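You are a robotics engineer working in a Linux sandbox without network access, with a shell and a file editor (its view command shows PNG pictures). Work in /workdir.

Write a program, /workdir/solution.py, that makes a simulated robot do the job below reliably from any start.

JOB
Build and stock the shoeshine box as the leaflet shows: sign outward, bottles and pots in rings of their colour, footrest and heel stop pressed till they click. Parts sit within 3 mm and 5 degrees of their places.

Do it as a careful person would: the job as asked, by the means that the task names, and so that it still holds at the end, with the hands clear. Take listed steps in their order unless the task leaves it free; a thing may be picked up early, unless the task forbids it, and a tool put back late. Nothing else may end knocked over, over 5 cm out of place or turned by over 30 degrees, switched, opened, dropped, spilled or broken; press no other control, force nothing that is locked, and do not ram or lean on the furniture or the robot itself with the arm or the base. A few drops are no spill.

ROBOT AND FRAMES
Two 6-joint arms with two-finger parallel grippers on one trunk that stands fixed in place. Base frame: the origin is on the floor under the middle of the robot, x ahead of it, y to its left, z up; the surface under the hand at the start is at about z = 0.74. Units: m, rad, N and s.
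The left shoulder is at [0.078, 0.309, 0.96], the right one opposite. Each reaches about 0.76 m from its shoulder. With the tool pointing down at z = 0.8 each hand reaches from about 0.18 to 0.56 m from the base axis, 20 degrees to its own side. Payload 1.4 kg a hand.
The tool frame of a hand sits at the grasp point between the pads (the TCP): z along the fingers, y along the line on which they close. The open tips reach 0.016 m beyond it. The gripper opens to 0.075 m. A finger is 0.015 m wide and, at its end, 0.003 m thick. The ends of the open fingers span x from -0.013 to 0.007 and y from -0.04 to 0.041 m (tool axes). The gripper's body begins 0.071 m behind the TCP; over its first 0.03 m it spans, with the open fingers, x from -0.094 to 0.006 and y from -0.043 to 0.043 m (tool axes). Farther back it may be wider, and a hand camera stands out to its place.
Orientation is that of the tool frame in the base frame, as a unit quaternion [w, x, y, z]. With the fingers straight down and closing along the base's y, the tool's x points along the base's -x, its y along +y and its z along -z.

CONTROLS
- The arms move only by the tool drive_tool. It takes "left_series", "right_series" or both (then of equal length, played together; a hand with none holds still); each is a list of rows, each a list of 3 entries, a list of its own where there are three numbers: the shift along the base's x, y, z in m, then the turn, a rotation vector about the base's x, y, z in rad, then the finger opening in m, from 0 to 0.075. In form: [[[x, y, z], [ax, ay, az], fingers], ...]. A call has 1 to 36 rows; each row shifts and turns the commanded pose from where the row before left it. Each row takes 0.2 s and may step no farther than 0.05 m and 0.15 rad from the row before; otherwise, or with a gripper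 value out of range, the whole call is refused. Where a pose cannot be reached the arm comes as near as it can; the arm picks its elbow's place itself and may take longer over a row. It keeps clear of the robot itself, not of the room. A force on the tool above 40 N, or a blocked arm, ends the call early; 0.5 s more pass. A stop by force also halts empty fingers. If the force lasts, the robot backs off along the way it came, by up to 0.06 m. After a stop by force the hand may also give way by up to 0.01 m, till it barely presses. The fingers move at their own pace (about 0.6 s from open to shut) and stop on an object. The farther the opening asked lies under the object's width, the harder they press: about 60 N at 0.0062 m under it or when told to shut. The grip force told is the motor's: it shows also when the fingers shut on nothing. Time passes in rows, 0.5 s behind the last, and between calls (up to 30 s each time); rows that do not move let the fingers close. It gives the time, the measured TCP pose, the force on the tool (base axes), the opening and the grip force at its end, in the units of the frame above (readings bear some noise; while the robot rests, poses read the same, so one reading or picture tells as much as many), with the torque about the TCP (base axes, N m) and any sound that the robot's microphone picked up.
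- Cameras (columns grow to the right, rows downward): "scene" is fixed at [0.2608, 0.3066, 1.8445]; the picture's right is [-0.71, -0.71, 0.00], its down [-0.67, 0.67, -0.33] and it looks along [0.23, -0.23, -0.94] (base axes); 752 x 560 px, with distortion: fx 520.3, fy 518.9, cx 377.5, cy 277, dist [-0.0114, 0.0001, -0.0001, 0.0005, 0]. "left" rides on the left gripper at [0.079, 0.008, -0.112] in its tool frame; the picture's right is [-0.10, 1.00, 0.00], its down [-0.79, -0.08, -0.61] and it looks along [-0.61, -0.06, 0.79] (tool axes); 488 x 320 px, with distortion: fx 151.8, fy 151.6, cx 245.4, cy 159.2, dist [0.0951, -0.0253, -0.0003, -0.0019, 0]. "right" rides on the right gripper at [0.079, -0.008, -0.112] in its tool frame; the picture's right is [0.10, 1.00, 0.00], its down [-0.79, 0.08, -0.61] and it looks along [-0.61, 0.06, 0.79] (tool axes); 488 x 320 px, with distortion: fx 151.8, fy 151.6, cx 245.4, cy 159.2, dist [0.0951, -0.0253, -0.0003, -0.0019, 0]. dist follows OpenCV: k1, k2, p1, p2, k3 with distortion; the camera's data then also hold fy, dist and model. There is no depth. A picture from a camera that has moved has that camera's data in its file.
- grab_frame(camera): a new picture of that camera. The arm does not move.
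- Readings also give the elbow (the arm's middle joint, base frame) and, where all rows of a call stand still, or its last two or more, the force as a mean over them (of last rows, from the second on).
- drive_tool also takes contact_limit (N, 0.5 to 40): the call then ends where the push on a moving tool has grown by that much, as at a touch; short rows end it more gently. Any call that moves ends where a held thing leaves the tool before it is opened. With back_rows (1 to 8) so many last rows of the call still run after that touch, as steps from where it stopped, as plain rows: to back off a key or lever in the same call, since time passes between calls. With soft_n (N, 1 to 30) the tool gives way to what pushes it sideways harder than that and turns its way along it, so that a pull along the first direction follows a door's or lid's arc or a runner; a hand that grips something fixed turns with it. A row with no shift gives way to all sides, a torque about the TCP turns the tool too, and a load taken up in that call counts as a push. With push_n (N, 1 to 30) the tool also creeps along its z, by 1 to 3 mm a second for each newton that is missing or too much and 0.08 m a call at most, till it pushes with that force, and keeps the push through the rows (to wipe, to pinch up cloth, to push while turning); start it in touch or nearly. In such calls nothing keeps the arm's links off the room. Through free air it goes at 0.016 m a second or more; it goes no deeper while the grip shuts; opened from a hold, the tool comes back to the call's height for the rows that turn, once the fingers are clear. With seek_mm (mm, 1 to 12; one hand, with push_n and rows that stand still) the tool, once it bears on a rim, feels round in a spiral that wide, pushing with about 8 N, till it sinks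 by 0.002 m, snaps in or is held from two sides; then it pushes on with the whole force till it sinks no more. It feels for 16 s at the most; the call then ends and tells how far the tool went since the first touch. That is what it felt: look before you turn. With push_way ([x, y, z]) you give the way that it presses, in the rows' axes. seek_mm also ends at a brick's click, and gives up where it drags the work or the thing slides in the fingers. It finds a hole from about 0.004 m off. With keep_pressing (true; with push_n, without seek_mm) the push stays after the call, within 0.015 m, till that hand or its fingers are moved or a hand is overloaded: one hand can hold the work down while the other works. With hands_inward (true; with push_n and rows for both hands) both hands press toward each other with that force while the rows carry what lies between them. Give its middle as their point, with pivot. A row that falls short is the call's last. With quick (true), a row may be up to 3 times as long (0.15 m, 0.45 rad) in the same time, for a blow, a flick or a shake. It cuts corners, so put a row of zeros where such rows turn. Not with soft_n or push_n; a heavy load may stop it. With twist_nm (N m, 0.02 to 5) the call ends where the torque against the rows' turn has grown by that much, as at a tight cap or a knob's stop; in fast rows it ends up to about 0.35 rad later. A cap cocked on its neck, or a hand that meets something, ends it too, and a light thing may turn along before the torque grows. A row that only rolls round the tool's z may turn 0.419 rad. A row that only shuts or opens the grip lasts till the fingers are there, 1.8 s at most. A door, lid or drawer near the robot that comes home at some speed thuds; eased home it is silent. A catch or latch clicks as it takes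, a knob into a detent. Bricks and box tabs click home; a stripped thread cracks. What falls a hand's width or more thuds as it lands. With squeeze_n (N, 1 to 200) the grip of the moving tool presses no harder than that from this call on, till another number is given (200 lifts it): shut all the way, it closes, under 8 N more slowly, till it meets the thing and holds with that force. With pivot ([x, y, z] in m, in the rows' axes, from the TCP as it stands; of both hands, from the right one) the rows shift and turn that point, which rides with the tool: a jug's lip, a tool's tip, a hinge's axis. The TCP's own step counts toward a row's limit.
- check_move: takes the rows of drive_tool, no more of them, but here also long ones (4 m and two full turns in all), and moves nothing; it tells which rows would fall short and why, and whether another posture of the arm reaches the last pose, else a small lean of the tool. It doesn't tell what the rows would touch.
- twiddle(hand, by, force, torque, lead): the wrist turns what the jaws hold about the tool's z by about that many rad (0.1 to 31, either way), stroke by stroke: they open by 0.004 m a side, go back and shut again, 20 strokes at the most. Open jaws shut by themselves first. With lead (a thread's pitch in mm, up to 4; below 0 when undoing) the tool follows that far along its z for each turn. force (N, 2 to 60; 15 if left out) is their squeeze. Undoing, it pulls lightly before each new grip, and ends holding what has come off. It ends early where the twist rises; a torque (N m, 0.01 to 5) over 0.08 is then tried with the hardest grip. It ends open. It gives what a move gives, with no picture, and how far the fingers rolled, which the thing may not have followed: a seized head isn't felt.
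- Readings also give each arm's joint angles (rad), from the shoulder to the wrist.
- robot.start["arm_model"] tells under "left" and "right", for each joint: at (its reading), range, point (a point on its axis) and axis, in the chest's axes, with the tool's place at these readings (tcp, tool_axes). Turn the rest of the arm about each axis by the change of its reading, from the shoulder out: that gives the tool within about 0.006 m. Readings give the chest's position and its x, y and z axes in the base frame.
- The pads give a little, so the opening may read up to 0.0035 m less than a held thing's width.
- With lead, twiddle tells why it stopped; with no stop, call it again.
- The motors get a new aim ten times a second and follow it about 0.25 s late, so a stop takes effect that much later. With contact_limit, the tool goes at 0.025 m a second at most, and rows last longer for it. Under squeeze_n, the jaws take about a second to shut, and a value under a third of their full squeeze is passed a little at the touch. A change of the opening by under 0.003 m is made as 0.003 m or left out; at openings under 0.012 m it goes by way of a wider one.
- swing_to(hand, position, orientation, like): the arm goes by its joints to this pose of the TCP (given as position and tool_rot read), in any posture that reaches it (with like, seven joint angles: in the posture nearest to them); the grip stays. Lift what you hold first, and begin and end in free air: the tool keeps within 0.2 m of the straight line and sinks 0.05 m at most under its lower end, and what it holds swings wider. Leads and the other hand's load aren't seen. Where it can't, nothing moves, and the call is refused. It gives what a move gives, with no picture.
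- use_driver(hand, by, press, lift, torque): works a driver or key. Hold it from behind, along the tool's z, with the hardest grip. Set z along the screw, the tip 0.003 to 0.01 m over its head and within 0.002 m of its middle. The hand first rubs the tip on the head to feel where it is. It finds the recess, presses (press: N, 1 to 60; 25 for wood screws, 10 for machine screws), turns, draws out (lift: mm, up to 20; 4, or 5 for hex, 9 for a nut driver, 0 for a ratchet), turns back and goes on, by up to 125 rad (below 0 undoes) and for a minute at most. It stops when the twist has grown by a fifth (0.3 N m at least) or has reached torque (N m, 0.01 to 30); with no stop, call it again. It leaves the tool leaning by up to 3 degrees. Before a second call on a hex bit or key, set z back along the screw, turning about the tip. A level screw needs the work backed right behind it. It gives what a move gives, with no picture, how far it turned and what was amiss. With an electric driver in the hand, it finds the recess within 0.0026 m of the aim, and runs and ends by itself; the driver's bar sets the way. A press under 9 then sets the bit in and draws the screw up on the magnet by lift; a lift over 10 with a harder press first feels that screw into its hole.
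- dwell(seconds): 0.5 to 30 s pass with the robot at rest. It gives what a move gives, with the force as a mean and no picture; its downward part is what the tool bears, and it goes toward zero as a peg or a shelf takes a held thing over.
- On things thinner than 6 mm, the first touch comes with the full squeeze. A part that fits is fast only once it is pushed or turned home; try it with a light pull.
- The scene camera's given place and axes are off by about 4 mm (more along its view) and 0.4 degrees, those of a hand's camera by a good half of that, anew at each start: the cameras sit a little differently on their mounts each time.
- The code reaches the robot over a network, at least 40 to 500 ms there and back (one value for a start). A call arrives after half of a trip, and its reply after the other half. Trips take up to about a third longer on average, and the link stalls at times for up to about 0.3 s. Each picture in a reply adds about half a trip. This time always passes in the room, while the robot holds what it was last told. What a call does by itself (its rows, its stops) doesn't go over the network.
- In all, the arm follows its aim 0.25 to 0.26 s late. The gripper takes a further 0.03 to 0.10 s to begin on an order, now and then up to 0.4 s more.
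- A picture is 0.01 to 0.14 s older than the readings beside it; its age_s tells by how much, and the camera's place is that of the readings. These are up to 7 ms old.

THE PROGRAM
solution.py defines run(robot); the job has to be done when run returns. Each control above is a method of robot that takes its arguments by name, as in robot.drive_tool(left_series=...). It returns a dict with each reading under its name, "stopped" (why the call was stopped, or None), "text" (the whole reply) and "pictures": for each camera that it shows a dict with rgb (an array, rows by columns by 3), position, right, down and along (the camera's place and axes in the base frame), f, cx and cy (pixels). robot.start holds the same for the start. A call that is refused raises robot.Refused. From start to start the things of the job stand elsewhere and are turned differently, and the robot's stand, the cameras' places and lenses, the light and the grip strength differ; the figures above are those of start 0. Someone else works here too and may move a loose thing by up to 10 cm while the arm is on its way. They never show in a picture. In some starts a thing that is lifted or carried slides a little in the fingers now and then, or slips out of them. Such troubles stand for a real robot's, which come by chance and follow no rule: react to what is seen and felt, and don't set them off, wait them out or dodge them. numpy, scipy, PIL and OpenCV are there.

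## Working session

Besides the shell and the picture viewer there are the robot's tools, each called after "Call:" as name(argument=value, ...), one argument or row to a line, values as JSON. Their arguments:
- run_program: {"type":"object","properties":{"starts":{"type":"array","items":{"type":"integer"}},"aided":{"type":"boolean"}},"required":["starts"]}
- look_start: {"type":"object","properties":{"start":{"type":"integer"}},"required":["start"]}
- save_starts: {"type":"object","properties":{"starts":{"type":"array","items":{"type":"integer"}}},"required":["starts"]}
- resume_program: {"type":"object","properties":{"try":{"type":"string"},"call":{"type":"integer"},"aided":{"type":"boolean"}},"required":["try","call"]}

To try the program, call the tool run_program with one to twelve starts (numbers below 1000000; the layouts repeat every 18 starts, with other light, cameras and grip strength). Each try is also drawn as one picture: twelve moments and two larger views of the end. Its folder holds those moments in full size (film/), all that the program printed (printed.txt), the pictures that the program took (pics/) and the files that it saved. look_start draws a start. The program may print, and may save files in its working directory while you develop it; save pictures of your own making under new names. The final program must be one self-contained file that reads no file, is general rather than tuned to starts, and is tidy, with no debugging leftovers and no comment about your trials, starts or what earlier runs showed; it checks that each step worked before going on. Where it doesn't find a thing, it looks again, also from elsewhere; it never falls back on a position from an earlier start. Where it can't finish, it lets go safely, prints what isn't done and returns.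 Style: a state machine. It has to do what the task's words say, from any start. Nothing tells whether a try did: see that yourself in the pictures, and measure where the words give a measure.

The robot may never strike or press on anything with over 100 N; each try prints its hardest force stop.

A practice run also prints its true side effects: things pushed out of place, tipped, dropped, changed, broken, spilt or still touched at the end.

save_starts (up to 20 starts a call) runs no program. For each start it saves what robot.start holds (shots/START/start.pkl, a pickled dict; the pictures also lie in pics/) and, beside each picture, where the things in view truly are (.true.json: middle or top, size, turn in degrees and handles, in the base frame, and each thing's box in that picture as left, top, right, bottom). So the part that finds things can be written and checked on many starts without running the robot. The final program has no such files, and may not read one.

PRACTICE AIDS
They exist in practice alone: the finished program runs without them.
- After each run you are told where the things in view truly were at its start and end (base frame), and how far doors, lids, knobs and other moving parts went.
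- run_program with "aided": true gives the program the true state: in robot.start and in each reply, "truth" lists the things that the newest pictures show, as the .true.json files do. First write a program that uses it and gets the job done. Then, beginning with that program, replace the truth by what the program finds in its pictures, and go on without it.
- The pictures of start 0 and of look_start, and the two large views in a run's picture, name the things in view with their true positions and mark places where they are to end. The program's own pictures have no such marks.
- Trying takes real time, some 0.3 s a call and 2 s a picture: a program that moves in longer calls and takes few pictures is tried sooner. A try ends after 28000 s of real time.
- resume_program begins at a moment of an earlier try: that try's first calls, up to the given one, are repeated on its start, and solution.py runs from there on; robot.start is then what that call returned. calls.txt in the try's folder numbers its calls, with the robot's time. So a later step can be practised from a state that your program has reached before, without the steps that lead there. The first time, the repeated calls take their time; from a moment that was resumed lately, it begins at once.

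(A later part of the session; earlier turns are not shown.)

```bash
cd /workdir && cat src/50_arm.py src/55_kinds.py
```

```text
# -------------------------------------------------------------------------------- arms

# The joints are swing, shoulder, elbow, wrist pitch, wrist tilt and roll.  With all at zero
# the upper arm stands upright, the forearm points ahead and the fingers point down.
JOINT_AXES = np.array([EZ, EY, EY, EY, EX, EZ])
LINK_ENDS = np.array([(20, 0, 0), (0, 0, 264), (245, 0, 60), (0, 0, -74), (0, 0, 0),
                      (-44, 0, -166.4)]) * MM
JOINT_LOW = np.array([-2.0, -1.4, -1.13, -3.0, -1.25, -1.99])
JOINT_HIGH = np.array([2.0, 1.9, 1.35, -0.10, 1.25, 1.99])
STIFFNESS = np.array([80.0, 80.0, 80.0, 10.0, 10.0, 10.0])
FRICTION_LEAD = np.array([6.5, 15.0, 18.0, 22.0, 15.0, 15.0]) * 1e-3
SHOULDER = np.eye(6)[1]
# For each joint: zero error, play, sag, gear error, and a rest that varies with posture.
USUAL_ERRORS = np.outer([0, -0.1, 0, 0, 0], np.ones(6)) * DEG
ERROR_DOUBT = np.diag(np.repeat([2.0, 0.1, 1.0, 0.2, 0.12], 6) * DEG) ** 2
FINGERS_DOWN = pose(turn=np.diag([-1.0, 1.0, -1.0]))
FULL_OPENING = 0.075
ROW_TIME = 0.2


class Mishap(Exception):
    """Something did not go as planned."""


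def cuboid(xs, ys, zs):
    return Solid(grid(xs, ys, zs) * MM)


def drum(radius, start, end):
    start, end = np.array(start, float), np.array(end, float)
    ring = compass(12) @ np.linalg.svd([end - start])[2][::-1] * radius
    return Solid(np.r_[start + ring, end + ring] * MM)


def finger_solids(sign):
    """Slabs between cross sections, each given as (z, least x, thickness)."""
    sections = [(16, -6, 3), (0, -16, 4.5), (-20, -34, 10), (-40, -57, 18), (-56, -95, 25),
                (-68, -97, 26)]
    corners = [np.array([(x, 0, z), (x, sign * thick, z), (-6, sign * thick, z),
                         (6, sign * 0.8 * thick, z), (6, 0, z)]) for z, x, thick in sections]
    return [Solid(np.r_[a, b] * MM) for a, b in zip(corners, corners[1:])]


def hand_pose(place, yaw=0.0, pitch=0.0):
    """Fingers down, then pitched away from the hand's camera and swung about the vertical."""
    return pose(place) @ turned(EZ, yaw) @ turned(EY, -pitch) @ FINGERS_DOWN


class Chain:
    """The kinematics and the bulk of one arm."""

    def __init__(self, sign, chest):
        self.base = np.round(chest, 3) + (0.06, sign * 0.3, 0)
        self.link_solids = {
            1: [cuboid((-42, 42), (-50, 50), (-45, 305))],
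            2: [drum(42, (-30, 0, 20), (275, 0, 65))],
            3: [drum(31, (35, 0, -74), (97, 0, -74)), cuboid((-30, 75), (-32, 32), (-45, 25))]}
        self.palm = [cuboid((-93, 6), (-51, 51), (-78, -67)),
                     cuboid((-93, 0), (-40, 40), (-106, -78)),
                     drum(32, (-44, 0, -100), (-44, 0, -197))]
        self.camera_mount = [drum(5, (-15, 0, -128), (79, sign * 8, -128)),
                             drum(18, (83, sign * 8 - 15, -127), (83, sign * 8 + 15, -127))]
        self.fingers = {side: finger_solids(side) for side in (-1, 1)}
        skins = {side: skin(solids, 8 * MM) for side, solids in self.fingers.items()}
        skins[0] = skin(self.palm + self.camera_mount, 10 * MM)
        self.hand_skin = np.vstack(list(skins.values()))
        self.hand_sides = np.repeat(list(skins), [len(points) for points in skins.values()])
        self.link_skins = {link: skin(self.link_solids[link], 25 * MM) for link in (2, 3)}

    def frames(self, angles):
        """The frames of the six links and of the tool, for any array of postures."""
        angles = np.asarray(angles)
        frames = np.tile(np.eye(4), (*angles.shape[:-1], 7, 1, 1))
        turns = rot((angles[..., None] * JOINT_AXES).reshape(-1, 3)).reshape(*angles.shape, 3, 3)
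        turn, place = np.eye(3), self.base
        for joint, end in enumerate(LINK_ENDS):
            turn = turn @ turns[..., joint, :, :]
            frames[..., joint, :3, :3], frames[..., joint, :3, 3] = turn, place
            place = place + turn @ end
        frames[..., 6, :3, :3], frames[..., 6, :3, 3] = turn @ FINGERS_DOWN[:3, :3], place
        return frames

    def tool(self, angles):
        return self.frames(angles)[..., 6, :, :]

    def rates(self, angles, point):
        """How each joint shifts a point that rides on the tool, and how it turns the tool."""
        frames = self.frames(angles)[..., :6, :, :]
        axes = (frames[..., :3, :3] @ JOINT_AXES[..., None])[..., 0]
        levers = np.asarray(point)[..., None, :] - frames[..., :3, 3]
        return np.swapaxes(np.concatenate([np.cross(axes, levers), axes], -1), -1, -2)

    def solve(self, poses):
        """The postures for tool poses.  Out of reach, the elbow comes out past its limit."""
        turn = poses[..., :3, :3] @ FINGERS_DOWN[:3, :3]
        wrist = poses[..., :3, 3] - turn @ LINK_ENDS[5] - self.base
        swing = np.arctan2(wrist[..., 1], wrist[..., 0])
        cos, sin = np.cos(swing)[..., None], np.sin(swing)[..., None]
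        ahead = cos * turn[..., 0, :] + sin * turn[..., 1, :]
        aside = cos * turn[..., 1, :] - sin * turn[..., 0, :]
        pitch = np.arctan2(ahead[..., 2], turn[..., 2, 2])
        out = norm(wrist[..., :2]) - LINK_ENDS[0, 0] - LINK_ENDS[3, 2] * np.sin(pitch)
        up = wrist[..., 2] - LINK_ENDS[3, 2] * np.cos(pitch)
        upper, fore = norm(LINK_ENDS[1:3])
        bend = np.arccos(np.clip((out ** 2 + up ** 2 - upper ** 2 - fore ** 2)
                                 / (2 * upper * fore), -1, 1))
        shoulder = np.arctan2(out, up) - np.arctan2(fore * np.sin(bend),
                                                    upper + fore * np.cos(bend))
        elbow = bend - np.arctan2(LINK_ENDS[2, 0], LINK_ENDS[2, 2])
        return np.stack([swing, shoulder, elbow, pitch - shoulder - elbow,
                         -np.arcsin(np.clip(aside[..., 2], -1, 1)),
                         np.arctan2(aside[..., 0], aside[..., 1])], -1)

    def points(self, angles, gap):
        """Points that cover the hand and the forearm, for each posture."""
        frames = self.frames(angles).astype(np.float32)
        hand = self.hand_skin + np.outer(self.hand_sides * gap / 2, EY)
        return np.concatenate([apply(frames[..., link, :, :], points.astype(np.float32))
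                               for link, points in {6: hand, **self.link_skins}.items()], -2)

    def self_clearance(self, angles):
        """How far the hand's camera stays from the middle lines of its own arm."""
        frames = self.frames(angles)
        camera = apply(frames[..., 6, :, :], self.camera_mount[1].middle[None])
        starts, links = frames[..., 1:3, :3, 3], np.diff(frames[..., 1:4, :3, 3], axis=-2)
        share = np.clip(dot(camera - starts, links) / dot(links, links), 0, 1)
        return norm(camera - starts - links * share[..., None]).min(axis=-1)

    def raised(self, angles, heights):
        """The postures with the tool higher up, pitched as little as reach demands."""
        tools = shifted(self.tool(angles), np.outer(heights, EZ))
        sideways = np.c_[-np.sin(angles[:, 0]), np.cos(angles[:, 0]), np.zeros(len(angles))]
        pitches = np.arange(-40, 71) * DEG
        tools = np.repeat(tools[:, None], len(pitches), axis=1)
        turns = rot((-pitches[:, None] * sideways[:, None]).reshape(-1, 3))
        tools[..., :3, :3] = turns.reshape(len(angles), -1, 3, 3) @ tools[..., :3, :3]
        options = self.solve(tools)
        lacking = np.maximum(0, np.minimum(0.03, self.leeway(angles))[:, None] - 1e-6
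                             - self.leeway(options))
        best = options[np.arange(len(angles)), np.argmin(30 * lacking + abs(pitches), axis=1)]
        return np.clip(best, JOINT_LOW, JOINT_HIGH)

    @staticmethod
    def leeway(angles):
        return np.minimum(angles - JOINT_LOW, JOINT_HIGH - angles).min(axis=-1)


class Arm(Chain):
    """Drives one arm and learns how it differs from its readings and its commands."""

    def __init__(self, robot, side, belief):
        self.robot, self.side, self.belief = robot, side, belief
        self.sign = 1 if side == "left" else -1
        super().__init__(self.sign, robot.start["chest position"])
        self.errors = USUAL_ERRORS.copy()
        self.slot = belief.enrol(self, ERROR_DOUBT)
        # For each joint: middle and half width of the commands under which friction holds it.
        self.band = np.c_[np.zeros(6), FRICTION_LEAD]
        self.band_doubt = np.eye(2) * (0.25 * FRICTION_LEAD[:, None, None]) ** 2
        self.heading = np.zeros(6)
        self.held = None
        self.clicks = 0
        self.reply = robot.start
        self.opening = self.gap
        self.command = self._read_tool()
        self.angles = self.solve(self.command)
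        self.pose = self.command
        self.camera = Node(self, camera_pose(robot.start["pictures"][side]), spread(2.5, 0.25))

    @property
    def gap(self):
        return float(np.clip(self.reply[self.side + "_finger_gap"], 0, FULL_OPENING))

    @property
    def posture(self):
        return self.angles + self._offsets(self.angles + self.errors[0])

    def _read_tool(self):
        w, x, y, z = self.reply[self.side + "_tool_rot"]
        return pose(self.reply[self.side + "_position"],
                    Rotation.from_quat([x, y, z, w]).as_matrix())

    def _levers(self, angles):
        """The gripper's lever arm about each joint."""
        middle = apply(self.tool(angles), np.array([(-0.04, 0, -0.11)]))[..., 0, :]
        return self.rates(angles, middle)[..., 2, :]

    def _features(self, angles):
        return np.stack(np.broadcast_arrays(1.0, self.heading, self._levers(angles), angles, 1.0),
                        -2)

    def _offsets(self, angles):
        return (self._features(angles) * self.errors).sum(axis=-2)

    def correct(self, step):
        self.errors += step.reshape(self.errors.shape)
        self.pose = self.tool(self.posture)

    def jacobian(self, point):
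        rates = self.rates(self.posture, point)
        return self.belief.rows(self, np.hstack([rates * f for f in self._features(self.posture)]))

    def _read_angles(self):
        """The posture that agrees best with the readings of tool, elbow and joints."""
        angles = self.solve(self._read_tool())
        elbow, tip = self.frames(angles)[[2, 6], :3, 3]
        motors = np.delete(self.reply[self.side + "_joint angles"], 2)
        motors = (motors - np.pi / 2 * np.array([0, 0, 1, 1, 1, 0])) * (
            -self.sign, 1, 1, 1, self.sign, self.sign)
        slopes = np.r_[self.rates(angles, tip), self.rates(angles, elbow)[:3] * (1, 1, 0, 0, 0, 0),
                       np.eye(6)]
        misses = np.r_[np.zeros(6), self.reply[self.side + "_elbow"] - elbow, motors - angles]
        weights = np.repeat([8, 1, 4, 1, 1], 3)
        return angles + np.linalg.lstsq(slopes * weights[:, None], misses * weights)[0]

    def note(self, reply):
        """Takes in new readings."""
        self.reply = reply
        angles = self._read_angles()
        change = angles - self.angles
        self.angles, self.heading = angles, np.clip(self.heading + change / 0.003, -1, 1)
        keep = np.ones_like(self.errors)
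        keep[-1] = np.exp(-norm(change) / 0.6 - 0.03)
        self.belief.loosen(self, np.diag((1 - keep.ravel() ** 2) * (0.12 * DEG) ** 2), keep.ravel())
        self.correct(self.errors * (keep - 1))

    def bodies(self, with_camera=True):
        frames = self.frames(self.posture)
        return ([(solids, frames[link]) for link, solids in self.link_solids.items()]
                + [(self.palm + self.camera_mount * with_camera, self.pose)]
                + [(solids, self.pose @ pose(side * self.gap / 2 * EY))
                   for side, solids in self.fingers.items()])

    def _lead(self, angles, force, point=None):
        """How far the command has to lie ahead of the joints to exert this upward force."""
        point = self.tool(angles)[..., :3, 3] if point is None else point
        return self.rates(angles, point)[..., 2, :] * force / STIFFNESS

    def _neutral(self, angles):
        """The command under which the joints rest where they are."""
        weight = self.held.kind.weight if self.held else 0.0
        return angles + self.band[:, 0] + self._lead(angles, weight + SHOULDER)

    def _send(self, commands, openings=None, **options):
        """Plays postures as rows, at least one row for each."""
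        rows = []
        openings = np.broadcast_to(self.opening if openings is None else openings, len(commands))
        for goal, opening in zip(self.tool(commands), openings):
            twist = twist_between(self.command, goal)
            count = int(max(norm(twist[:3]) / 0.049, norm(twist[3:]) / 0.148)) + 1
            rows += [[*(twist / count).reshape(2, 3).tolist(), float(opening)]] * count
            self.command, self.opening = goal, opening
        for first in range(0, len(rows), 36):
            series = {self.side + "_series": rows[first:first + 36]}
            self.note(self.robot.drive_tool(**series, **options))
            self.clicks += self.reply["text"].lower().count("click")
            if self.reply["stopped"]:
                self.command = self._read_tool()
                raise Mishap(self.reply["stopped"])

    def _jitter(self):
        """The covariance of where the joints stop, around where they were sent."""
        inverse_rates = np.linalg.pinv(self.rates(self.angles, self.pose[:3, 3]), 1e-3)
        return (inverse_rates @ spread(0.45, 0.08) @ inverse_rates.T
                + np.diag(0.12 * FRICTION_LEAD) ** 2)

    def _learn_band(self, lag, ways, travel):
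        self.band_doubt += np.diag([1.5e-3, 0.7e-3]) ** 2 * min(1, norm(travel) + 0.25)
        jitter = np.diag(self._jitter())
        lag = lag + 0.7 * np.sqrt(jitter) * ways * (ways * travel < 0.3 * ways * (travel + lag))
        slopes = np.c_[abs(ways), ways]
        cross = dot(self.band_doubt, slopes[:, None])
        gain = cross / (dot(cross, slopes) + jitter)[:, None]
        self.band_doubt -= gain[:, :, None] * cross[:, None]
        self.band += gain * np.clip(lag, -0.015, 0.015)[:, None]
        self.band[:, 1] = np.clip(self.band[:, 1], 0.4 * FRICTION_LEAD, 2 * FRICTION_LEAD)

    def _drive(self, path, free):
        """Goes through these readings, leading each joint by what its friction takes."""
        start = self.angles
        steps = np.diff(path, axis=0, prepend=[start])
        ways = np.sign(steps) * (abs(steps) > 1e-4)
        leads = ways * (self.band[:, 1] + 0.033 * SHOULDER * abs(self._levers(path)))
        rest = self._neutral(path[-1])
        self._send(np.vstack([self._neutral(start) + 0.7 * leads[0], self._neutral(path) + leads,
                              *[rest + leads[-1]] * 3, rest]))
        if free:
            self._learn_band(path[-1] - self.angles, ways[-1], self.angles - start)

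    def follow(self, postures, free=True):
        self._drive(postures - self._offsets(postures), free)

    def adjust(self, goal, point, weights, free=True):
        """Takes a small step toward a true pose, with only those joints that are worth it."""
        rates = weights @ self.rates(self.posture, point)
        error, jitter = rates @ (self.solve(goal) - self.posture), self._jitter()
        options = []
        for used in itertools.product((0, 1), repeat=6):
            part = rates * used
            step = np.linalg.lstsq(part, error)[0]
            cost = norm(error - part @ step) ** 2 + 0.5 * np.trace(part @ jitter @ part.T)
            options.append((cost + 0.15 * sum(used), step))
        step = min(options, key=lambda option: option[0])[1]
        path = np.linspace(self.angles, self.angles + step, int(abs(step).max() / 0.012) + 2)
        if step.any():
            self._drive(path[1:], free)
        return step.any()

    def _shoulder_turn(self, angles, rise):
        return SHOULDER * rise / self.rates(angles, self.tool(angles)[:3, 3])[2, 1]

    def lifted(self, tool, rise):
        """The tool pose from which the shoulder alone brings the tool down to the given one."""
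        angles = self.solve(tool)
        return self.tool(angles + self._shoulder_turn(angles, rise))

    def nod(self, rise):
        """Raises or lowers the tool slowly by the shoulder alone, which keeps its aim best."""
        goal = self.angles + self._shoulder_turn(self.posture, rise)
        self._drive(np.linspace(self.angles, goal, int(abs(rise) / (5 * MM)) + 2)[1:], False)

    def press(self, force, point):
        """Presses down through a point for a moment, and tells whether something clicked."""
        clicks = self.clicks
        forces = np.r_[np.arange(4, force, 4), [force] * 3, np.arange(force, 0, -6), 0]
        self._send(self._neutral(self.angles)
                   + np.outer(-forces, self._lead(self.posture, 1.0, point)))
        return self.clicks > clicks

    def line(self, goal, speed):
        """The postures along a straight way to a true tool pose, one for each row."""
        twist = twist_between(self.pose, goal)
        count = int(max(norm(twist[:3]), 0.15 * norm(twist[3:])) / (0.2 * speed)) + 1
        return self.solve(np.array([nudged(self.pose, twist * (i + 1) / count)
                                    for i in range(count)]))

    def set_fingers(self, opening, rows=1, **options):
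        openings = np.linspace(self.gap, opening, rows + 1)[1:]
        self._send([self._neutral(self.angles)] * rows, openings, **options)

    def holds(self, width):
        return self.gap > 0.3 * width


# ------------------------------------------------------------------------------- parts

ROUND = 24
GRASP = np.dtype([("tool", float, (4, 4)), ("width", float), ("cost", float)])


def pinches(point, width, pitches, yaws=(0,), cost=0.0, pad=3):
    """Grasps that put the spot of the pads which lies `pad` mm beyond the TCP on a point."""
    return [(hand_pose(np.array(point) * MM, yaw * DEG, pitch * DEG) @ pose(-pad * MM * EZ),
             width * MM, cost + (pitch / 45) ** 2) for yaw in yaws for pitch in pitches]


class Kind:
    """What the parts of one sort share.  Turned by 1 / folds of a turn, a part is the same."""

    def __init__(self, shape, folds, weight=0.0, grasps=(), rests=((0, 0, 0),), height=0):
        self.shape, self.folds, self.weight = shape, folds, weight
        self.grasps = np.array(list(grasps), GRASP)
        self.symmetries = np.array([turned(EZ, 2 * np.pi * i / folds) for i in range(folds)])
        turns = [turned(np.array(rest), DEG) for rest in rests]
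        self.rests = [shifted(turn, (height * MM - apply(turn, shape.corners)[:, 2].min()) * EZ)
                      for turn in turns]


def round_kind(shape, weight, *grips):
    """Each grip is given as (height, width, cost)."""
    grasps = [grasp for height, width, cost in grips
              for grasp in pinches((0, 0, height), width, range(-50, 81, 10), cost=cost)]
    return Kind(shape, ROUND, weight, grasps, [(0, 0, 0), (0, 90, 0)])


def panel_kind(name):
    """A panel is best held so that one of its ends lies under the hand's camera."""
    offsets = {0: 0.0, 20: 0.3, -18: 1.0} if "end" in name else {42: 0.0, 62: 0.6, 10: 3.0}
    grasps = [grasp for offset, cost in offsets.items() for sign, yaw in ((-1, 0), (1, 180))
              for grasp in pinches((sign * offset, 0, 32), 6, range(-20, 51, 10), [yaw], cost)]
    return Kind(panel_shape(name), 1 if "sign" in name else 2, 0.3, grasps)


def deck_kind():
    """The fingers reach into two of the wells."""
    grasps = []
    for colour, cost in (("white", 0.0), ("black", 3.0)):
        pot, bottle = np.array(POT_WELLS["red"]), np.array(BOTTLE_WELLS[colour])
        across = unit(pot - bottle)
        rims = np.array([pot - 18.5 * across, bottle + 13 * across])
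        yaw = np.arctan2(-across[0], across[1]) / DEG
        grasps += pinches((*rims.mean(axis=0), 4), norm(rims[0] - rims[1]), range(-20, 46, 5),
                          [yaw, yaw + 180], cost, pad=6)
    return Kind(deck_shape(), 1, 1.6, grasps, height=16)


def bar_kind(shape, folds, weight, height, *grips, **options):
    """Each grip is given as (place along the part, width, cost)."""
    grasps = [grasp for x, width, cost in grips for grasp in
              pinches((x, 0, height), width, range(-30, 51, 10), (0, 180), cost, pad=8)]
    return Kind(shape, folds, weight, grasps, **options)


def catalogue():
    """All things, in the order in which they are looked for."""
    pillar = round_kind(pillar_shape(), 0.2, (56, 24, 0), (66, 24, 0.7))
    dauber = round_kind(dauber_shape(), 0.2, (84, 16, 0))
    heel_grasps = pinches((0, 0, PIN_LENGTH + 8), 40, range(-60, 96, 5), pad=12.5)
    return {
        "frame": Kind(frame_shape(), 2),
        "deck": deck_kind(),
        "battens": Kind(battens_shape(), 2),
        "full rack": Kind(rack_shape(RACK_SLOTS), 1),
        "rack": Kind(rack_shape(), 2),
        **{name: panel_kind(name) for name in RACK_SLOTS},
        "leaflet": Kind(leaflet_shape(), 1, rests=[(60, 0, 0)]),
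        "footrest": bar_kind(footrest_shape(), 1, 1.2, 12, (0, 52, 0), (-25, 50, 1), (25, 54, 1)),
        **{colour + " pot": round_kind(pot_shape(colour), 0.6, (67, 40, 0), (73, 40, 1))
           for colour in POT_WELLS},
        "brush": bar_kind(brush_shape(), 2, 0.4, 23, (0, 31, 0), (-15, 31, 0.2), (15, 31, 0.2),
                          (-28, 31, 0.6), (28, 31, 0.6)),
        **{colour + " bottle": round_kind(bottle_shape(colour), 0.5, (90, 22, 0), (66, 30, 0.3))
           for colour in BOTTLE_WELLS},
        "pillar 1": pillar, "pillar 2": pillar, "dauber 1": dauber, "dauber 2": dauber,
        "block": Kind(block_shape(), 2),
        "heel stop": Kind(heel_stop_shape(), 2, 0.1, heel_grasps, [(0, 90, 0)])}


@dataclasses.dataclass(frozen=True)
class Step:
    """A part's seat on the frame, and how far the part slides down to it, in mm."""

    name: str
    place: tuple
    depth: float
    guide: str = "frame"
    yaw: float = 0.0
    clicks: bool = False

    @property
    def seat(self):
        return pose(np.array(self.place) * MM) @ turned(EZ, self.yaw * DEG)


WELL_DEPTH = DECK_TOP - BASE_TOP
STEPS = [
    Step("sign panel", (0, -70, BASE_TOP), 42),
    Step("long panel", (0, 70, BASE_TOP), 42),
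    Step("end panel 1", (-118, 0, BASE_TOP), 42, yaw=90),
    Step("end panel 2", (118, 0, BASE_TOP), 42, yaw=90),
    Step("deck", (0, 0, POST_TOP), ROD_TOP - POST_TOP),
    *[Step(colour + " pot", (*well, BASE_TOP), WELL_DEPTH, "deck")
      for colour, well in POT_WELLS.items()],
    *[Step(colour + " bottle", (*well, BASE_TOP), WELL_DEPTH, "deck")
      for colour, well in BOTTLE_WELLS.items()],
    Step("dauber 1", (*DAUBER_WELLS[0], BASE_TOP), WELL_DEPTH, "deck"),
    Step("dauber 2", (*DAUBER_WELLS[1], BASE_TOP), WELL_DEPTH, "deck"),
    Step("brush", (0, 0, DECK_TOP - RECESS_DEPTH), RECESS_DEPTH, "deck"),
    Step("pillar 1", (-ROD_X, 0, DECK_TOP), ROD_TOP - DECK_TOP),
    Step("pillar 2", (ROD_X, 0, DECK_TOP), ROD_TOP - DECK_TOP),
    Step("footrest", (0, 0, DECK_TOP + 70), ROD_TOP - DECK_TOP - 70, clicks=True),
    Step("heel stop", (HEEL_HOLE_X, 0, DECK_TOP + 88 - PIN_LENGTH), PIN_LENGTH, "footrest",
         clicks=True),
]
```

```bash
cd /workdir && cat src/60_world.py src/70_planner.py
```

```text
# ------------------------------------------------------------------------------- world

TABLE_AXES = (np.arange(0.15, 1.0, 0.005), np.arange(-0.75, 0.85, 0.005))
TABLE_POINTS = grid(*TABLE_AXES, [TABLE_Z])
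ON_TABLE = spread((4, 4, 0.05), (0.02, 0.02, 3))
ANY_WAY = spread(3, 3)
KEPT_VIEWS = 13


class Thing(Node):
    """A part or a fixture.  It hangs on the ground, on an arm or on the box."""

    def __init__(self, name, kind, ground):
        super().__init__(ground, np.eye(4), np.zeros((6, 6)))
        self.name, self.kind, self.shape = name, kind, kind.shape
        self.known = False
        self.misses = 0
        self.last_seen = 0

    @property
    def lost(self):
        return self.misses >= 2

    @property
    def middle(self):
        return apply(self.pose, self.shape.middle)[0]


class World:
    """All that is known of the places of the arms and the things."""

    def __init__(self, robot):
        self.robot, self.belief = robot, Belief()
        self.ground = Ground(self.belief)
        self.arms = [Arm(robot, side, self.belief) for side in ("left", "right")]
        self.scene_camera = Node(self.ground, camera_pose(robot.start["pictures"]["scene"]),
                                 spread(6, 0.4))
        self.mounts = {camera: (camera.local, self.belief.doubt(self.belief.rows(camera, np.eye(6))))
                       for camera in (self.scene_camera, *(arm.camera for arm in self.arms))}
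        self.viewpoints = itertools.cycle([Node(self.ground, np.eye(4), ANY_WAY)
                                           for _ in range(KEPT_VIEWS)])
        self.views = collections.deque(maxlen=KEPT_VIEWS)
        self.greys = {}
        self.view_count = 0
        self.table = np.array([(axis[0], axis[-1]) for axis in TABLE_AXES]).T
        self.things = {name: Thing(name, kind, self.ground) for name, kind in catalogue().items()}

    def known(self, *but):
        return [thing for thing in self.things.values() if thing.known and thing not in but]

    def bodies(self, *but):
        return [(thing.shape.solids, thing.pose) for thing in self.known(*but)]

    def look(self, arm=None):
        """Takes a picture with an arm's camera or the scene camera and learns from it."""
        name = arm.side if arm else "scene"
        newest = max((each.reply for each in self.arms), key=lambda reply: reply["time_s"])
        for each in self.arms:
            if each.reply is not newest:
                each.note(newest)
        view = self._add_view(self.robot.grab_frame(camera=name)["pictures"][name], arm)
        for each in self.arms:
            if each.held:
                self.belief.loosen(each.held, spread(0.1, 0.15))
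        for thing in self.known(self.things["leaflet"], self.things["battens"]):
            self.track(view, thing)
            fit = view.fits[thing]
            if fit and fit.good:
                thing.misses, thing.last_seen = 0, view.number
            elif fit and fit.shown > 0.5 and thing.parent is self.ground:
                thing.misses += thing.name not in ("rack", "block")
        seen(self, view, arm) #DEV
        return view

    def confirm(self, arm, thing):
        """Takes a look, and tells whether the thing is still where it is thought to be."""
        fit = self.look(arm).fits[thing]
        if fit and not fit.good:
            thing.misses += 2
        return not thing.lost

    def find_again(self, thing):
        """Searches the views that were taken since a thing was last seen."""
        views = [view for view in self.views if view.number > thing.last_seen][-5:]
        return thing.known and not thing.lost or bool(views) and self.search(thing, views)

    def forget(self):
        """Starts afresh, with nothing known of the things or of the arms' errors."""
        self.views.clear()
        for thing in self.things.values():
            thing.known = False
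        for arm in self.arms:
            self.belief.loosen(arm, ERROR_DOUBT, keep=0.0)
            arm.correct(USUAL_ERRORS - arm.errors)
        for camera, (local, doubt) in self.mounts.items():
            camera.reset(camera.parent, camera.parent.pose @ local, doubt)

    def agreement(self):
        """The share of the sightings in the kept views that bear the belief out."""
        return np.mean([True] + [fit.good and not fit.moved for view in self.views
                                 for fit in view.fits.values() if fit])

    def take(self, arm, thing, tool):
        """Hangs a thing on the arm whose fingers have just shut on it."""
        self.belief.loosen(thing, spread((1.5, 1.5, 0.3), 1.5))
        off = twist_between(thing.pose @ tool, arm.pose)
        axes = both(arm.pose[:3, :3].T)[[1, 3, 5]]
        information = np.diag([0.5 * MM, 1.0 * DEG, 1.0 * DEG] ** np.array(-2.0))
        pads = arm.pose[:3, 3]
        self.belief.update(axes @ (thing.jacobian(pads) - arm.jacobian(pads)), information,
                           information @ axes @ off)
        self.look(arm)
        thing.attach(arm)
        self.belief.loosen(thing, spread(0.3, 0.7))
        arm.held = thing

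    def leave(self, arm, parent, drop):
        thing, arm.held = arm.held, None
        thing.attach(parent)
        thing.local = shifted(thing.local, -drop * EZ)
        self.belief.loosen(thing, spread((0.7, 0.7, 1.5), 1.5))

    def lose(self, arm):
        thing = arm.held
        self.leave(arm, self.ground, 0)
        thing.known, thing.last_seen = False, self.view_count

    def _add_view(self, picture, arm):
        camera, viewpoint = arm.camera if arm else self.scene_camera, next(self.viewpoints)
        second_order = np.trace(self.belief.doubt(camera.against(self.ground))[3:, 3:])
        viewpoint.reset(camera, camera.pose, spread(300 * second_order, second_order / 2 / DEG))
        viewpoint.attach(self.ground)
        self.view_count += 1
        view = View(picture, viewpoint, self.view_count)
        view.riders = [(solids, inverse(camera.pose) @ place) for each in self.arms
                       for solids, place in each.bodies(with_camera=each is not arm)]
        pixels = grid(*[np.arange(4, size, 6) for size in view.size])
        spots = view.on_level(pixels, TABLE_Z)[:, :2]
        bare = ((spots > (0.24, -0.46)) & (spots < (0.68, 0.6))).all(axis=1)
        bare &= ~view.at(view.cover(view.robot_bodies + self.bodies(), 3), pixels)
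        self.greys[arm] = view.balance(pixels[bare], self.greys.get(arm))
        self.views.append(view)
        return view

    def track(self, view, thing):
        """Improves a thing's pose from a view, if it shows there."""
        shape, pixel = thing.shape, view.pixel_size(thing.middle)
        jacobian = thing.against(view.viewpoint)
        doubt = self.belief.doubt(jacobian) + spread(0.05, 0.02)
        slack = ON_TABLE if thing.parent is self.ground else ANY_WAY
        fit = view.fits[thing] = view.examine(shape, thing.pose, self.bodies(thing), doubt, slack)
        if not (fit and fit.good):
            return
        ray = unit(thing.middle - view.pose[:3, 3])
        floor = spread(0.1 + 0.25 * pixel / MM, 0.25 * pixel / shape.radius / DEG)
        floor[:3, :3] += np.outer(ray, ray) * (0.4 * pixel ** 2 * view.focal[0] / shape.radius) ** 2
        damping = np.linalg.inv(np.eye(6) + fit.information @ (floor + 0.005 * doubt))
        information, pull = damping @ fit.information, damping @ fit.pull
        gains = [pull @ np.linalg.solve(information + np.linalg.inv(prior), pull)
                 for prior in (doubt, doubt + slack)]
        fit.gain = gains[1] - gains[0] #DEV
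        fit.moved = gains[1] - gains[0] > 16
        if not fit.sure and (gains[0] > 16 or np.trace(doubt[:3, :3]) > (2 * pixel) ** 2):
            return
        if fit.moved:
            self.belief.loosen(thing, slack)
        self.belief.update(jacobian, information, pull)

    @staticmethod
    def _votes(sights, colour, height):
        """For each spot over the table, how many views show the colour and how many see it."""
        total, count = 0.0, 0
        for view, taken in sights:
            pixels = view.project(TABLE_POINTS + height * EZ)
            open_to_see = view.contains(pixels) & ~view.at(taken, pixels)
            total = total + open_to_see * view.at(view.like(colour), pixels)
            count = count + open_to_see
        return np.reshape([total, count], [2, *map(len, TABLE_AXES)])

    def over_table(self, points, border=0.0):
        flat = points[..., :2]
        return ((flat > self.table[0] + border) & (flat < self.table[1] - border)).all(axis=-1)

    def find_table(self):
        """The table top reaches as far as the views show it grey."""
        total, count = self._votes(self._sights(None, self.views), TABLE, 0)
        votes = np.clip(total - 0.4 * count, -1, 1)
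        for _, axis in itertools.product(range(2), (1, 0)):
            across = TABLE_AXES[1 - axis]
            inside = (across > self.table[0, 1 - axis]) & (across < self.table[1, 1 - axis])
            running = np.cumsum(votes.compress(inside, 1 - axis).sum(axis=1 - axis))
            gains = np.triu(running - running[:, None])
            ends = np.unravel_index(np.argmax(gains), gains.shape)
            self.table[:, axis] = TABLE_AXES[axis][list(ends)]

    def _likely_spots(self, sights, shape, rest, count):
        """The spots over the table that show most of the shape's main colour."""
        colour = np.argmax(np.bincount(shape.patches["colour"], shape.patches["area"]))
        own = apply(rest, shape.patches["point"][shape.patches["colour"] == colour])
        total, seen = self._votes(sights, colour, np.quantile(own[:, 2], 0.6))
        heat = total / (seen + 0.4) * self.over_table(TABLE_POINTS).reshape(total.shape)
        width = 0.3 * np.ptp(own[:, :2], axis=0).min() / 0.005
        heat = (cv2.GaussianBlur(heat, (0, 0), width)
                - 0.6 * cv2.GaussianBlur(heat, (0, 0), 3 * width)).ravel()
        for _ in range(count):
            spot = TABLE_POINTS[np.argmax(heat)]
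            heat[norm(TABLE_POINTS - spot) < 0.8 * shape.radius] = -1
            yield spot

    def _candidates(self, kind, rest, sights):
        """Scored poses in which a thing of this kind may rest on the table."""
        shape = kind.shape
        middle = apply(rest, shape.middle)[0]
        narrow, wide = np.sort(np.ptp(apply(rest, shape.corners)[:, :2], axis=0))
        folds = kind.folds if rest[2, 2] > 0.99 else 1
        angle = np.clip(0.7 * narrow / wide, 0.17, 0.3) * (folds < ROUND)
        starts = [turned(EZ, yaw) @ shifted(rest, -middle * (1, 1, 0))
                  for yaw in np.arange(0, 2 * np.pi / folds, angle or 1)]
        step = 0.004 + 0.04 * wide
        for spot in self._likely_spots(sights, shape, rest, 4):
            centre = spot + middle[2] * EZ
            clear = [(view, taken) for view, taken in sights
                     if view.contains(view.project(centre), 8)
                     and not view.at(taken, view.project(centre))]
            clear = sorted(clear, key=lambda sight: sight[0].pixel_size(centre))[:4]
            if not clear:
                continue
            place = best_place(clear, shape, shifted(starts, spot),
                               grid(*[np.arange(-4, 5) * step] * 2, [0]))[1]
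            score, place = climb(clear, shape, place, step / 2, angle / 2)
            yield score, place
            if folds == 1:
                centre = apply(place, shape.middle)[0]
                yield score, pose(centre) @ turned(EZ, np.pi) @ pose(-centre) @ place

    def _sights(self, thing, views):
        return [(view, view.cover(view.robot_bodies + self.bodies(thing), 1)) for view in views]

    def _merit(self, thing, place, views):
        """How well a pose is borne out by the nearest views, each taken by itself."""
        merits = []
        for view in sorted(views, key=lambda view: view.pixel_size(place[:3, 3])):
            doubt = self.belief.doubt(view.viewpoint.jacobian(place[:3, 3])) + spread(0.2, 0.1)
            fit = view.examine(thing.shape, place, self.bodies(thing), doubt, ON_TABLE)
            merits += [(fit.merit * fit.shown, fit.shown)] if fit else []
            if len(merits) == 5:
                break
        total, weight = np.sum([(0, 0.1), *merits], axis=0)
        return total / weight

    def search(self, thing, views):
        """Looks for a thing anywhere on the table, and tells whether it was found."""
        sights, found = self._sights(thing, views), [(0.0, None)]
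        for rank, rest in enumerate(thing.kind.rests):
            found += [(self._merit(thing, place, views) + 0.3 * score - 0.15 * bool(rank), place)
                      for score, place in self._candidates(thing.kind, rest, sights)
                      if score > 0.25]
            merit, place = max(found, key=lambda each: each[0])
            if merit > 0.85:
                break
        if merit < 0.6:
            return False
        thing.scores = [merit]+sorted([m for m,p in found[1:] if norm(twist_between(p,place)*(1,1,1,.02,.02,.02*(thing.kind.folds==1)))>0.02])[::-1] #DEV
        unsure = max(np.trace(self.belief.doubt(view.viewpoint.jacobian(place[:3, 3])[:3]))
                     for view in views) ** 0.5 / MM + 4
        thing.reset(self.ground, place, spread((unsure, unsure, 0.2), (0.1, 0.1, 6)))
        thing.known, thing.misses, thing.last_seen = True, 0, self.view_count
        trace("found", thing.name, thing.scores[:2], place[:3, 3], place[2, 2]) #DEV
        for view in sorted(views, key=lambda view: view.pixel_size(thing.middle)):
            self.track(view, thing)
        return True

    def find_leaflet(self):
        """The leaflet leans somewhere at the back and faces the robot."""
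        leaflet = self.things["leaflet"]
        sights = self._sights(leaflet, self.views)
        starts = [pose((0.7, 0.1, TABLE_Z)) @ turned(EZ, yaw * DEG) @ leaflet.kind.rests[0]
                  for yaw in range(-110, -69, 10)]
        shifts = grid(np.arange(-0.14, 0.15, 0.02), np.arange(-0.4, 0.41, 0.04), [0])
        place = best_place(sights, leaflet.shape, starts, shifts)[1]
        for _ in range(3):
            place = climb(sights, leaflet.shape, place, 0.01, 5 * DEG)[1]
        leaflet.reset(self.ground, place, ANY_WAY)
        leaflet.known = True

    def evidence(self, thing, points, normal, colour):
        """How much these points on a face of a thing show a colour, and in how many pixels."""
        total, pixels = 0.0, 1e-6
        area = np.prod(np.sort(np.ptp(points, axis=0))[1:])
        world_points = apply(thing.pose, points)
        for view in self.views:
            facing = max(0, unit(view.eye(thing.pose) - points.mean(axis=0)) @ normal - 0.15)
            seen = view.shows(points, thing.shape, thing.pose,
                              view.robot_bodies + self.bodies(thing))
            weight = seen * facing * area / len(points) / view.pixel_size(world_points) ** 2
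            total += weight @ view.at(view.like(COLOUR_NAMES.index(colour)),
                                      view.project(world_points))
            pixels += weight.sum()
        return total / pixels, pixels

    def _put_beside(self, name, other, offset):
        thing = self.things[name]
        thing.reset(other, other.pose @ pose(np.array(offset) * MM), spread((1, 1, 0.3), 0.4))
        thing.attach(self.ground)
        thing.known = True

    def _unpack_rack(self):
        """Tells the sign panel by its lettering, and takes the panels one by one from here on."""
        rack = self.things["full rack"]
        lettering = grid(np.linspace(-60, 60, 25), [-43], np.linspace(20, 38, 4)) * MM
        this_side, other_side = (self.evidence(rack, lettering * (1, sign, 1), -sign * EY, "sign")
                                 for sign in (1, -1))
        if (other_side[0] - 0.2) * other_side[1] > (this_side[0] - 0.2) * this_side[1]:
            rack.local = rack.local @ turned(EZ, np.pi)
        rack.ev=this_side,other_side #DEV
        for name, offset in {"rack": (0, 0, 0), **RACK_SLOTS}.items():
            self._put_beside(name, rack, offset)
        rack.known = False

    def find_all(self):
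        """Looks in the kept views for all that is not known, and tells what is still missing."""
        things, views = self.things, list(self.views)
        for name, thing in things.items():
            if thing.known or name in ("battens", "rack", *RACK_SLOTS):
                continue
            if name == "leaflet":
                self.find_leaflet()
                self.find_table()
            elif name == "full rack":
                if not things["rack"].known and self.search(thing, views):
                    self._unpack_rack()
            elif self.search(thing, views) and name == "deck":
                self._put_beside("battens", thing, (0, 0, -16))
        return [name for name in ("frame", *(step.name for step in STEPS))
                if not things[name].known]


# ---------------------------------------------------------------------------- planning

CELL = 2 * MM
MAP_CORNER, MAP_SIZE = np.array([-0.2, -0.9], np.float32), (660, 950)
MARGINS = np.array([0, 2, 4, 8, 14, 24]) * MM
TIGHTNESS = np.array([np.inf, 12.0, 5.0, 2.0, 0.7, 0.2, 0.0])
TRUNK = [cuboid((-190, 160), (-450, 450), (700, 855)), drum(50, (-20, 0, 855), (-20, 0, 1900)),
         *[drum(55, (60, y, 855), (60, y, 1000)) for y in (-300, 300)]]
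PICK_PLAY, PLACE_PLAY = 20 * MM, 8 * MM
HOVER = 12 * MM
HOP_COST = 9.0


class Relief:
    """The heights of all obstacles over the table, widened by each of the margins."""

    def __init__(self, world, *but):
        heights = np.full(MAP_SIZE, 2.0, np.float32)
        (_, right), (far, left) = self._cells(world.table + [(0, 0), (0, 0.05)])
        heights[:far, right:left] = TABLE_Z
        for solids, place in [(TRUNK, np.eye(4)), *world.bodies(*but)]:
            for solid in solids:
                self._stamp(heights, solid, place)
        self.levels = [heights]
        for step in np.diff(MARGINS):
            disc = cv2.getStructuringElement(cv2.MORPH_ELLIPSE, (2 * round(step / CELL) + 1,) * 2)
            self.levels.append(cv2.dilate(self.levels[-1], disc))

    @staticmethod
    def _cells(points):
        cells = ((points[..., :2] - MAP_CORNER) / CELL + 0.5).astype(np.int32)
        return np.clip(cells, 0, np.array(MAP_SIZE, np.int32) - 1)

    def _stamp(self, heights, solid, place):
        corners = apply(place, solid.corners)
        cells = self._cells(corners)
        mask = np.zeros(np.ptp(cells, axis=0) + 1, np.uint8)
        cv2.fillConvexPoly(mask, cv2.convexHull((cells - cells.min(axis=0))[:, ::-1].copy()), 1)
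        cells = np.argwhere(mask) + cells.min(axis=0)
        planes = solid.planes @ inverse(place)
        planes = planes[planes[:, 2] > 0.3]
        tops = -((cells * CELL + MAP_CORNER) @ planes[:, :2].T + planes[:, 3]) / planes[:, 2]
        np.maximum.at(heights, tuple(cells.T), tops.min(axis=1, initial=corners[:, 2].max()))

    def depth(self, points, level=-1):
        """How far the points lie under the tops of the widened obstacles."""
        cells = self._cells(points)
        return self.levels[level][cells[..., 0], cells[..., 1]] - points[..., 2]

    def tightness(self, clouds):
        """For each cloud of points a cost that grows as it comes closer to an obstacle."""
        kept = np.full(len(clouds), len(MARGINS))
        owners, chosen = np.nonzero(self.depth(clouds) > -0.5 * MM)
        points = clouds[owners, chosen]
        for level in reversed(range(len(MARGINS))):
            hit = self.depth(points, level) > -0.5 * MM
            owners, points = owners[hit], points[hit]
            kept[owners] = level
        return TIGHTNESS[kept]


def strain(arm, angles):
    """A cost for postures near the limits, where the arm is hard to steer."""
    leeway = arm.leeway(angles)
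    cost = (3 * np.exp(-np.maximum(leeway, 0) / 0.08) + 0.3 * angles[..., 4] ** 2
            + 20 * np.minimum(angles[..., 2] + 0.7, 0) ** 2 + 0.15 * angles[..., 5] ** 2)
    return np.where(leeway > 0.025, cost, np.inf)


@dataclasses.dataclass
class Spot:
    """A place for a part, and how far the part has to slide straight up to leave it."""

    pose: np.ndarray
    depth: float = 0.0


@dataclasses.dataclass
class Hop:
    """One arm takes a part by a grasp and brings it to a spot."""

    arm: Arm
    tool: np.ndarray
    width: float
    spot: Spot
    symmetry: np.ndarray
    final: bool
    cost: float


def stances(arm, kind, grasps, spot, relief, play):
    """For each grasp the least cost of holding a part at a spot, and the symmetry that has it."""
    tools = spot.pose @ kind.symmetries[:, None] @ grasps["tool"]
    angles = arm.solve(tools)
    above = arm.solve(shifted(tools, (spot.depth + HOVER) * EZ))
    cost = np.maximum(strain(arm, angles), strain(arm, above))
    for width in np.unique(grasps["width"]):
        chosen = np.isfinite(cost) & (grasps["width"] == width)
        if chosen.any():
            cost[chosen] += (relief.tightness(arm.points(angles[chosen], width + play))
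                             + np.where(arm.self_clearance(angles[chosen]) < 0.085, np.inf, 0))
    return cost.min(axis=0), cost.argmin(axis=0)


def free_spots(world, kind, relief, count=30):
    """Places spread over the table where a part can be set down for a new grasp."""
    rest = kind.rests[0]
    rest = shifted(rest, -apply(rest, kind.shape.middle)[0] * (1, 1, 0))
    footprint = apply(rest, kind.shape.skin) * (1, 1, 0)
    centres = grid(np.arange(0.24, 0.6, 0.02), np.arange(-0.42, 0.6, 0.02), [TABLE_Z])
    spots = []
    for yaw in np.arange(12 if kind.folds < ROUND else 1) * 30 * DEG:
        points = centres[:, None] + apply(turned(EZ, yaw), footprint)
        free = centres[((relief.depth(points) < MM) & world.over_table(points, 0.03)).all(axis=1)]
        apart = 1 - norm(free - (0.4, 0, TABLE_Z))
        for _ in range(min(len(free), count if kind.folds == ROUND else count // 3)):
            centre = free[np.argmax(apart)]
            apart = np.minimum(apart, norm(free - centre))
            spots.append(Spot(pose(centre) @ turned(EZ, yaw) @ rest))
    return spots


def plan_hop(world, thing, start, goal, shunned):
    """The first hop of the best way from one spot to another, or None."""
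    kind, relief = thing.kind, Relief(world, thing)

    def costs(spot, play):
        found = [stances(arm, kind, kind.grasps, spot, relief, play) for arm in world.arms]
        return [np.array(part) for part in zip(*found)]

    taking, symmetry = costs(start, PICK_PLAY)
    taking = taking + kind.grasps["cost"] + shunned
    spots, holding, onward = [goal], costs(goal, PLACE_PLAY)[0][None], np.zeros(1)
    if (taking + holding).min() > HOP_COST + taking.min() + holding.min():
        spots += free_spots(world, kind, relief)
        holding = np.array([holding[0]] + [costs(spot, PICK_PLAY)[0] for spot in spots[1:]])
        between = np.array([(each + holding + kind.grasps["cost"]).min(axis=(1, 2))
                            for each in holding]) + HOP_COST
        onward = np.r_[0, between[1:, 0]]
        onward = np.minimum(onward, (between + onward).min(axis=1))
    total = taking + holding + onward[:, None, None]
    spot, arm, grasp = np.unravel_index(np.argmin(total), total.shape)
    thing.dbg=(taking.min(1),holding[0].min(1),taking[arm,grasp],holding[spot,arm,grasp],spot) #DEV
    if not np.isfinite(total.min()):
        return None
    before = kind.symmetries[symmetry[arm, grasp]]
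    after = kind.symmetries[costs(spots[spot], PLACE_PLAY)[1][arm, grasp]]
    return Hop(world.arms[arm], before @ kind.grasps["tool"][grasp], kind.grasps["width"][grasp],
               spots[spot], after @ inverse(before), spot == 0, total.min())
```

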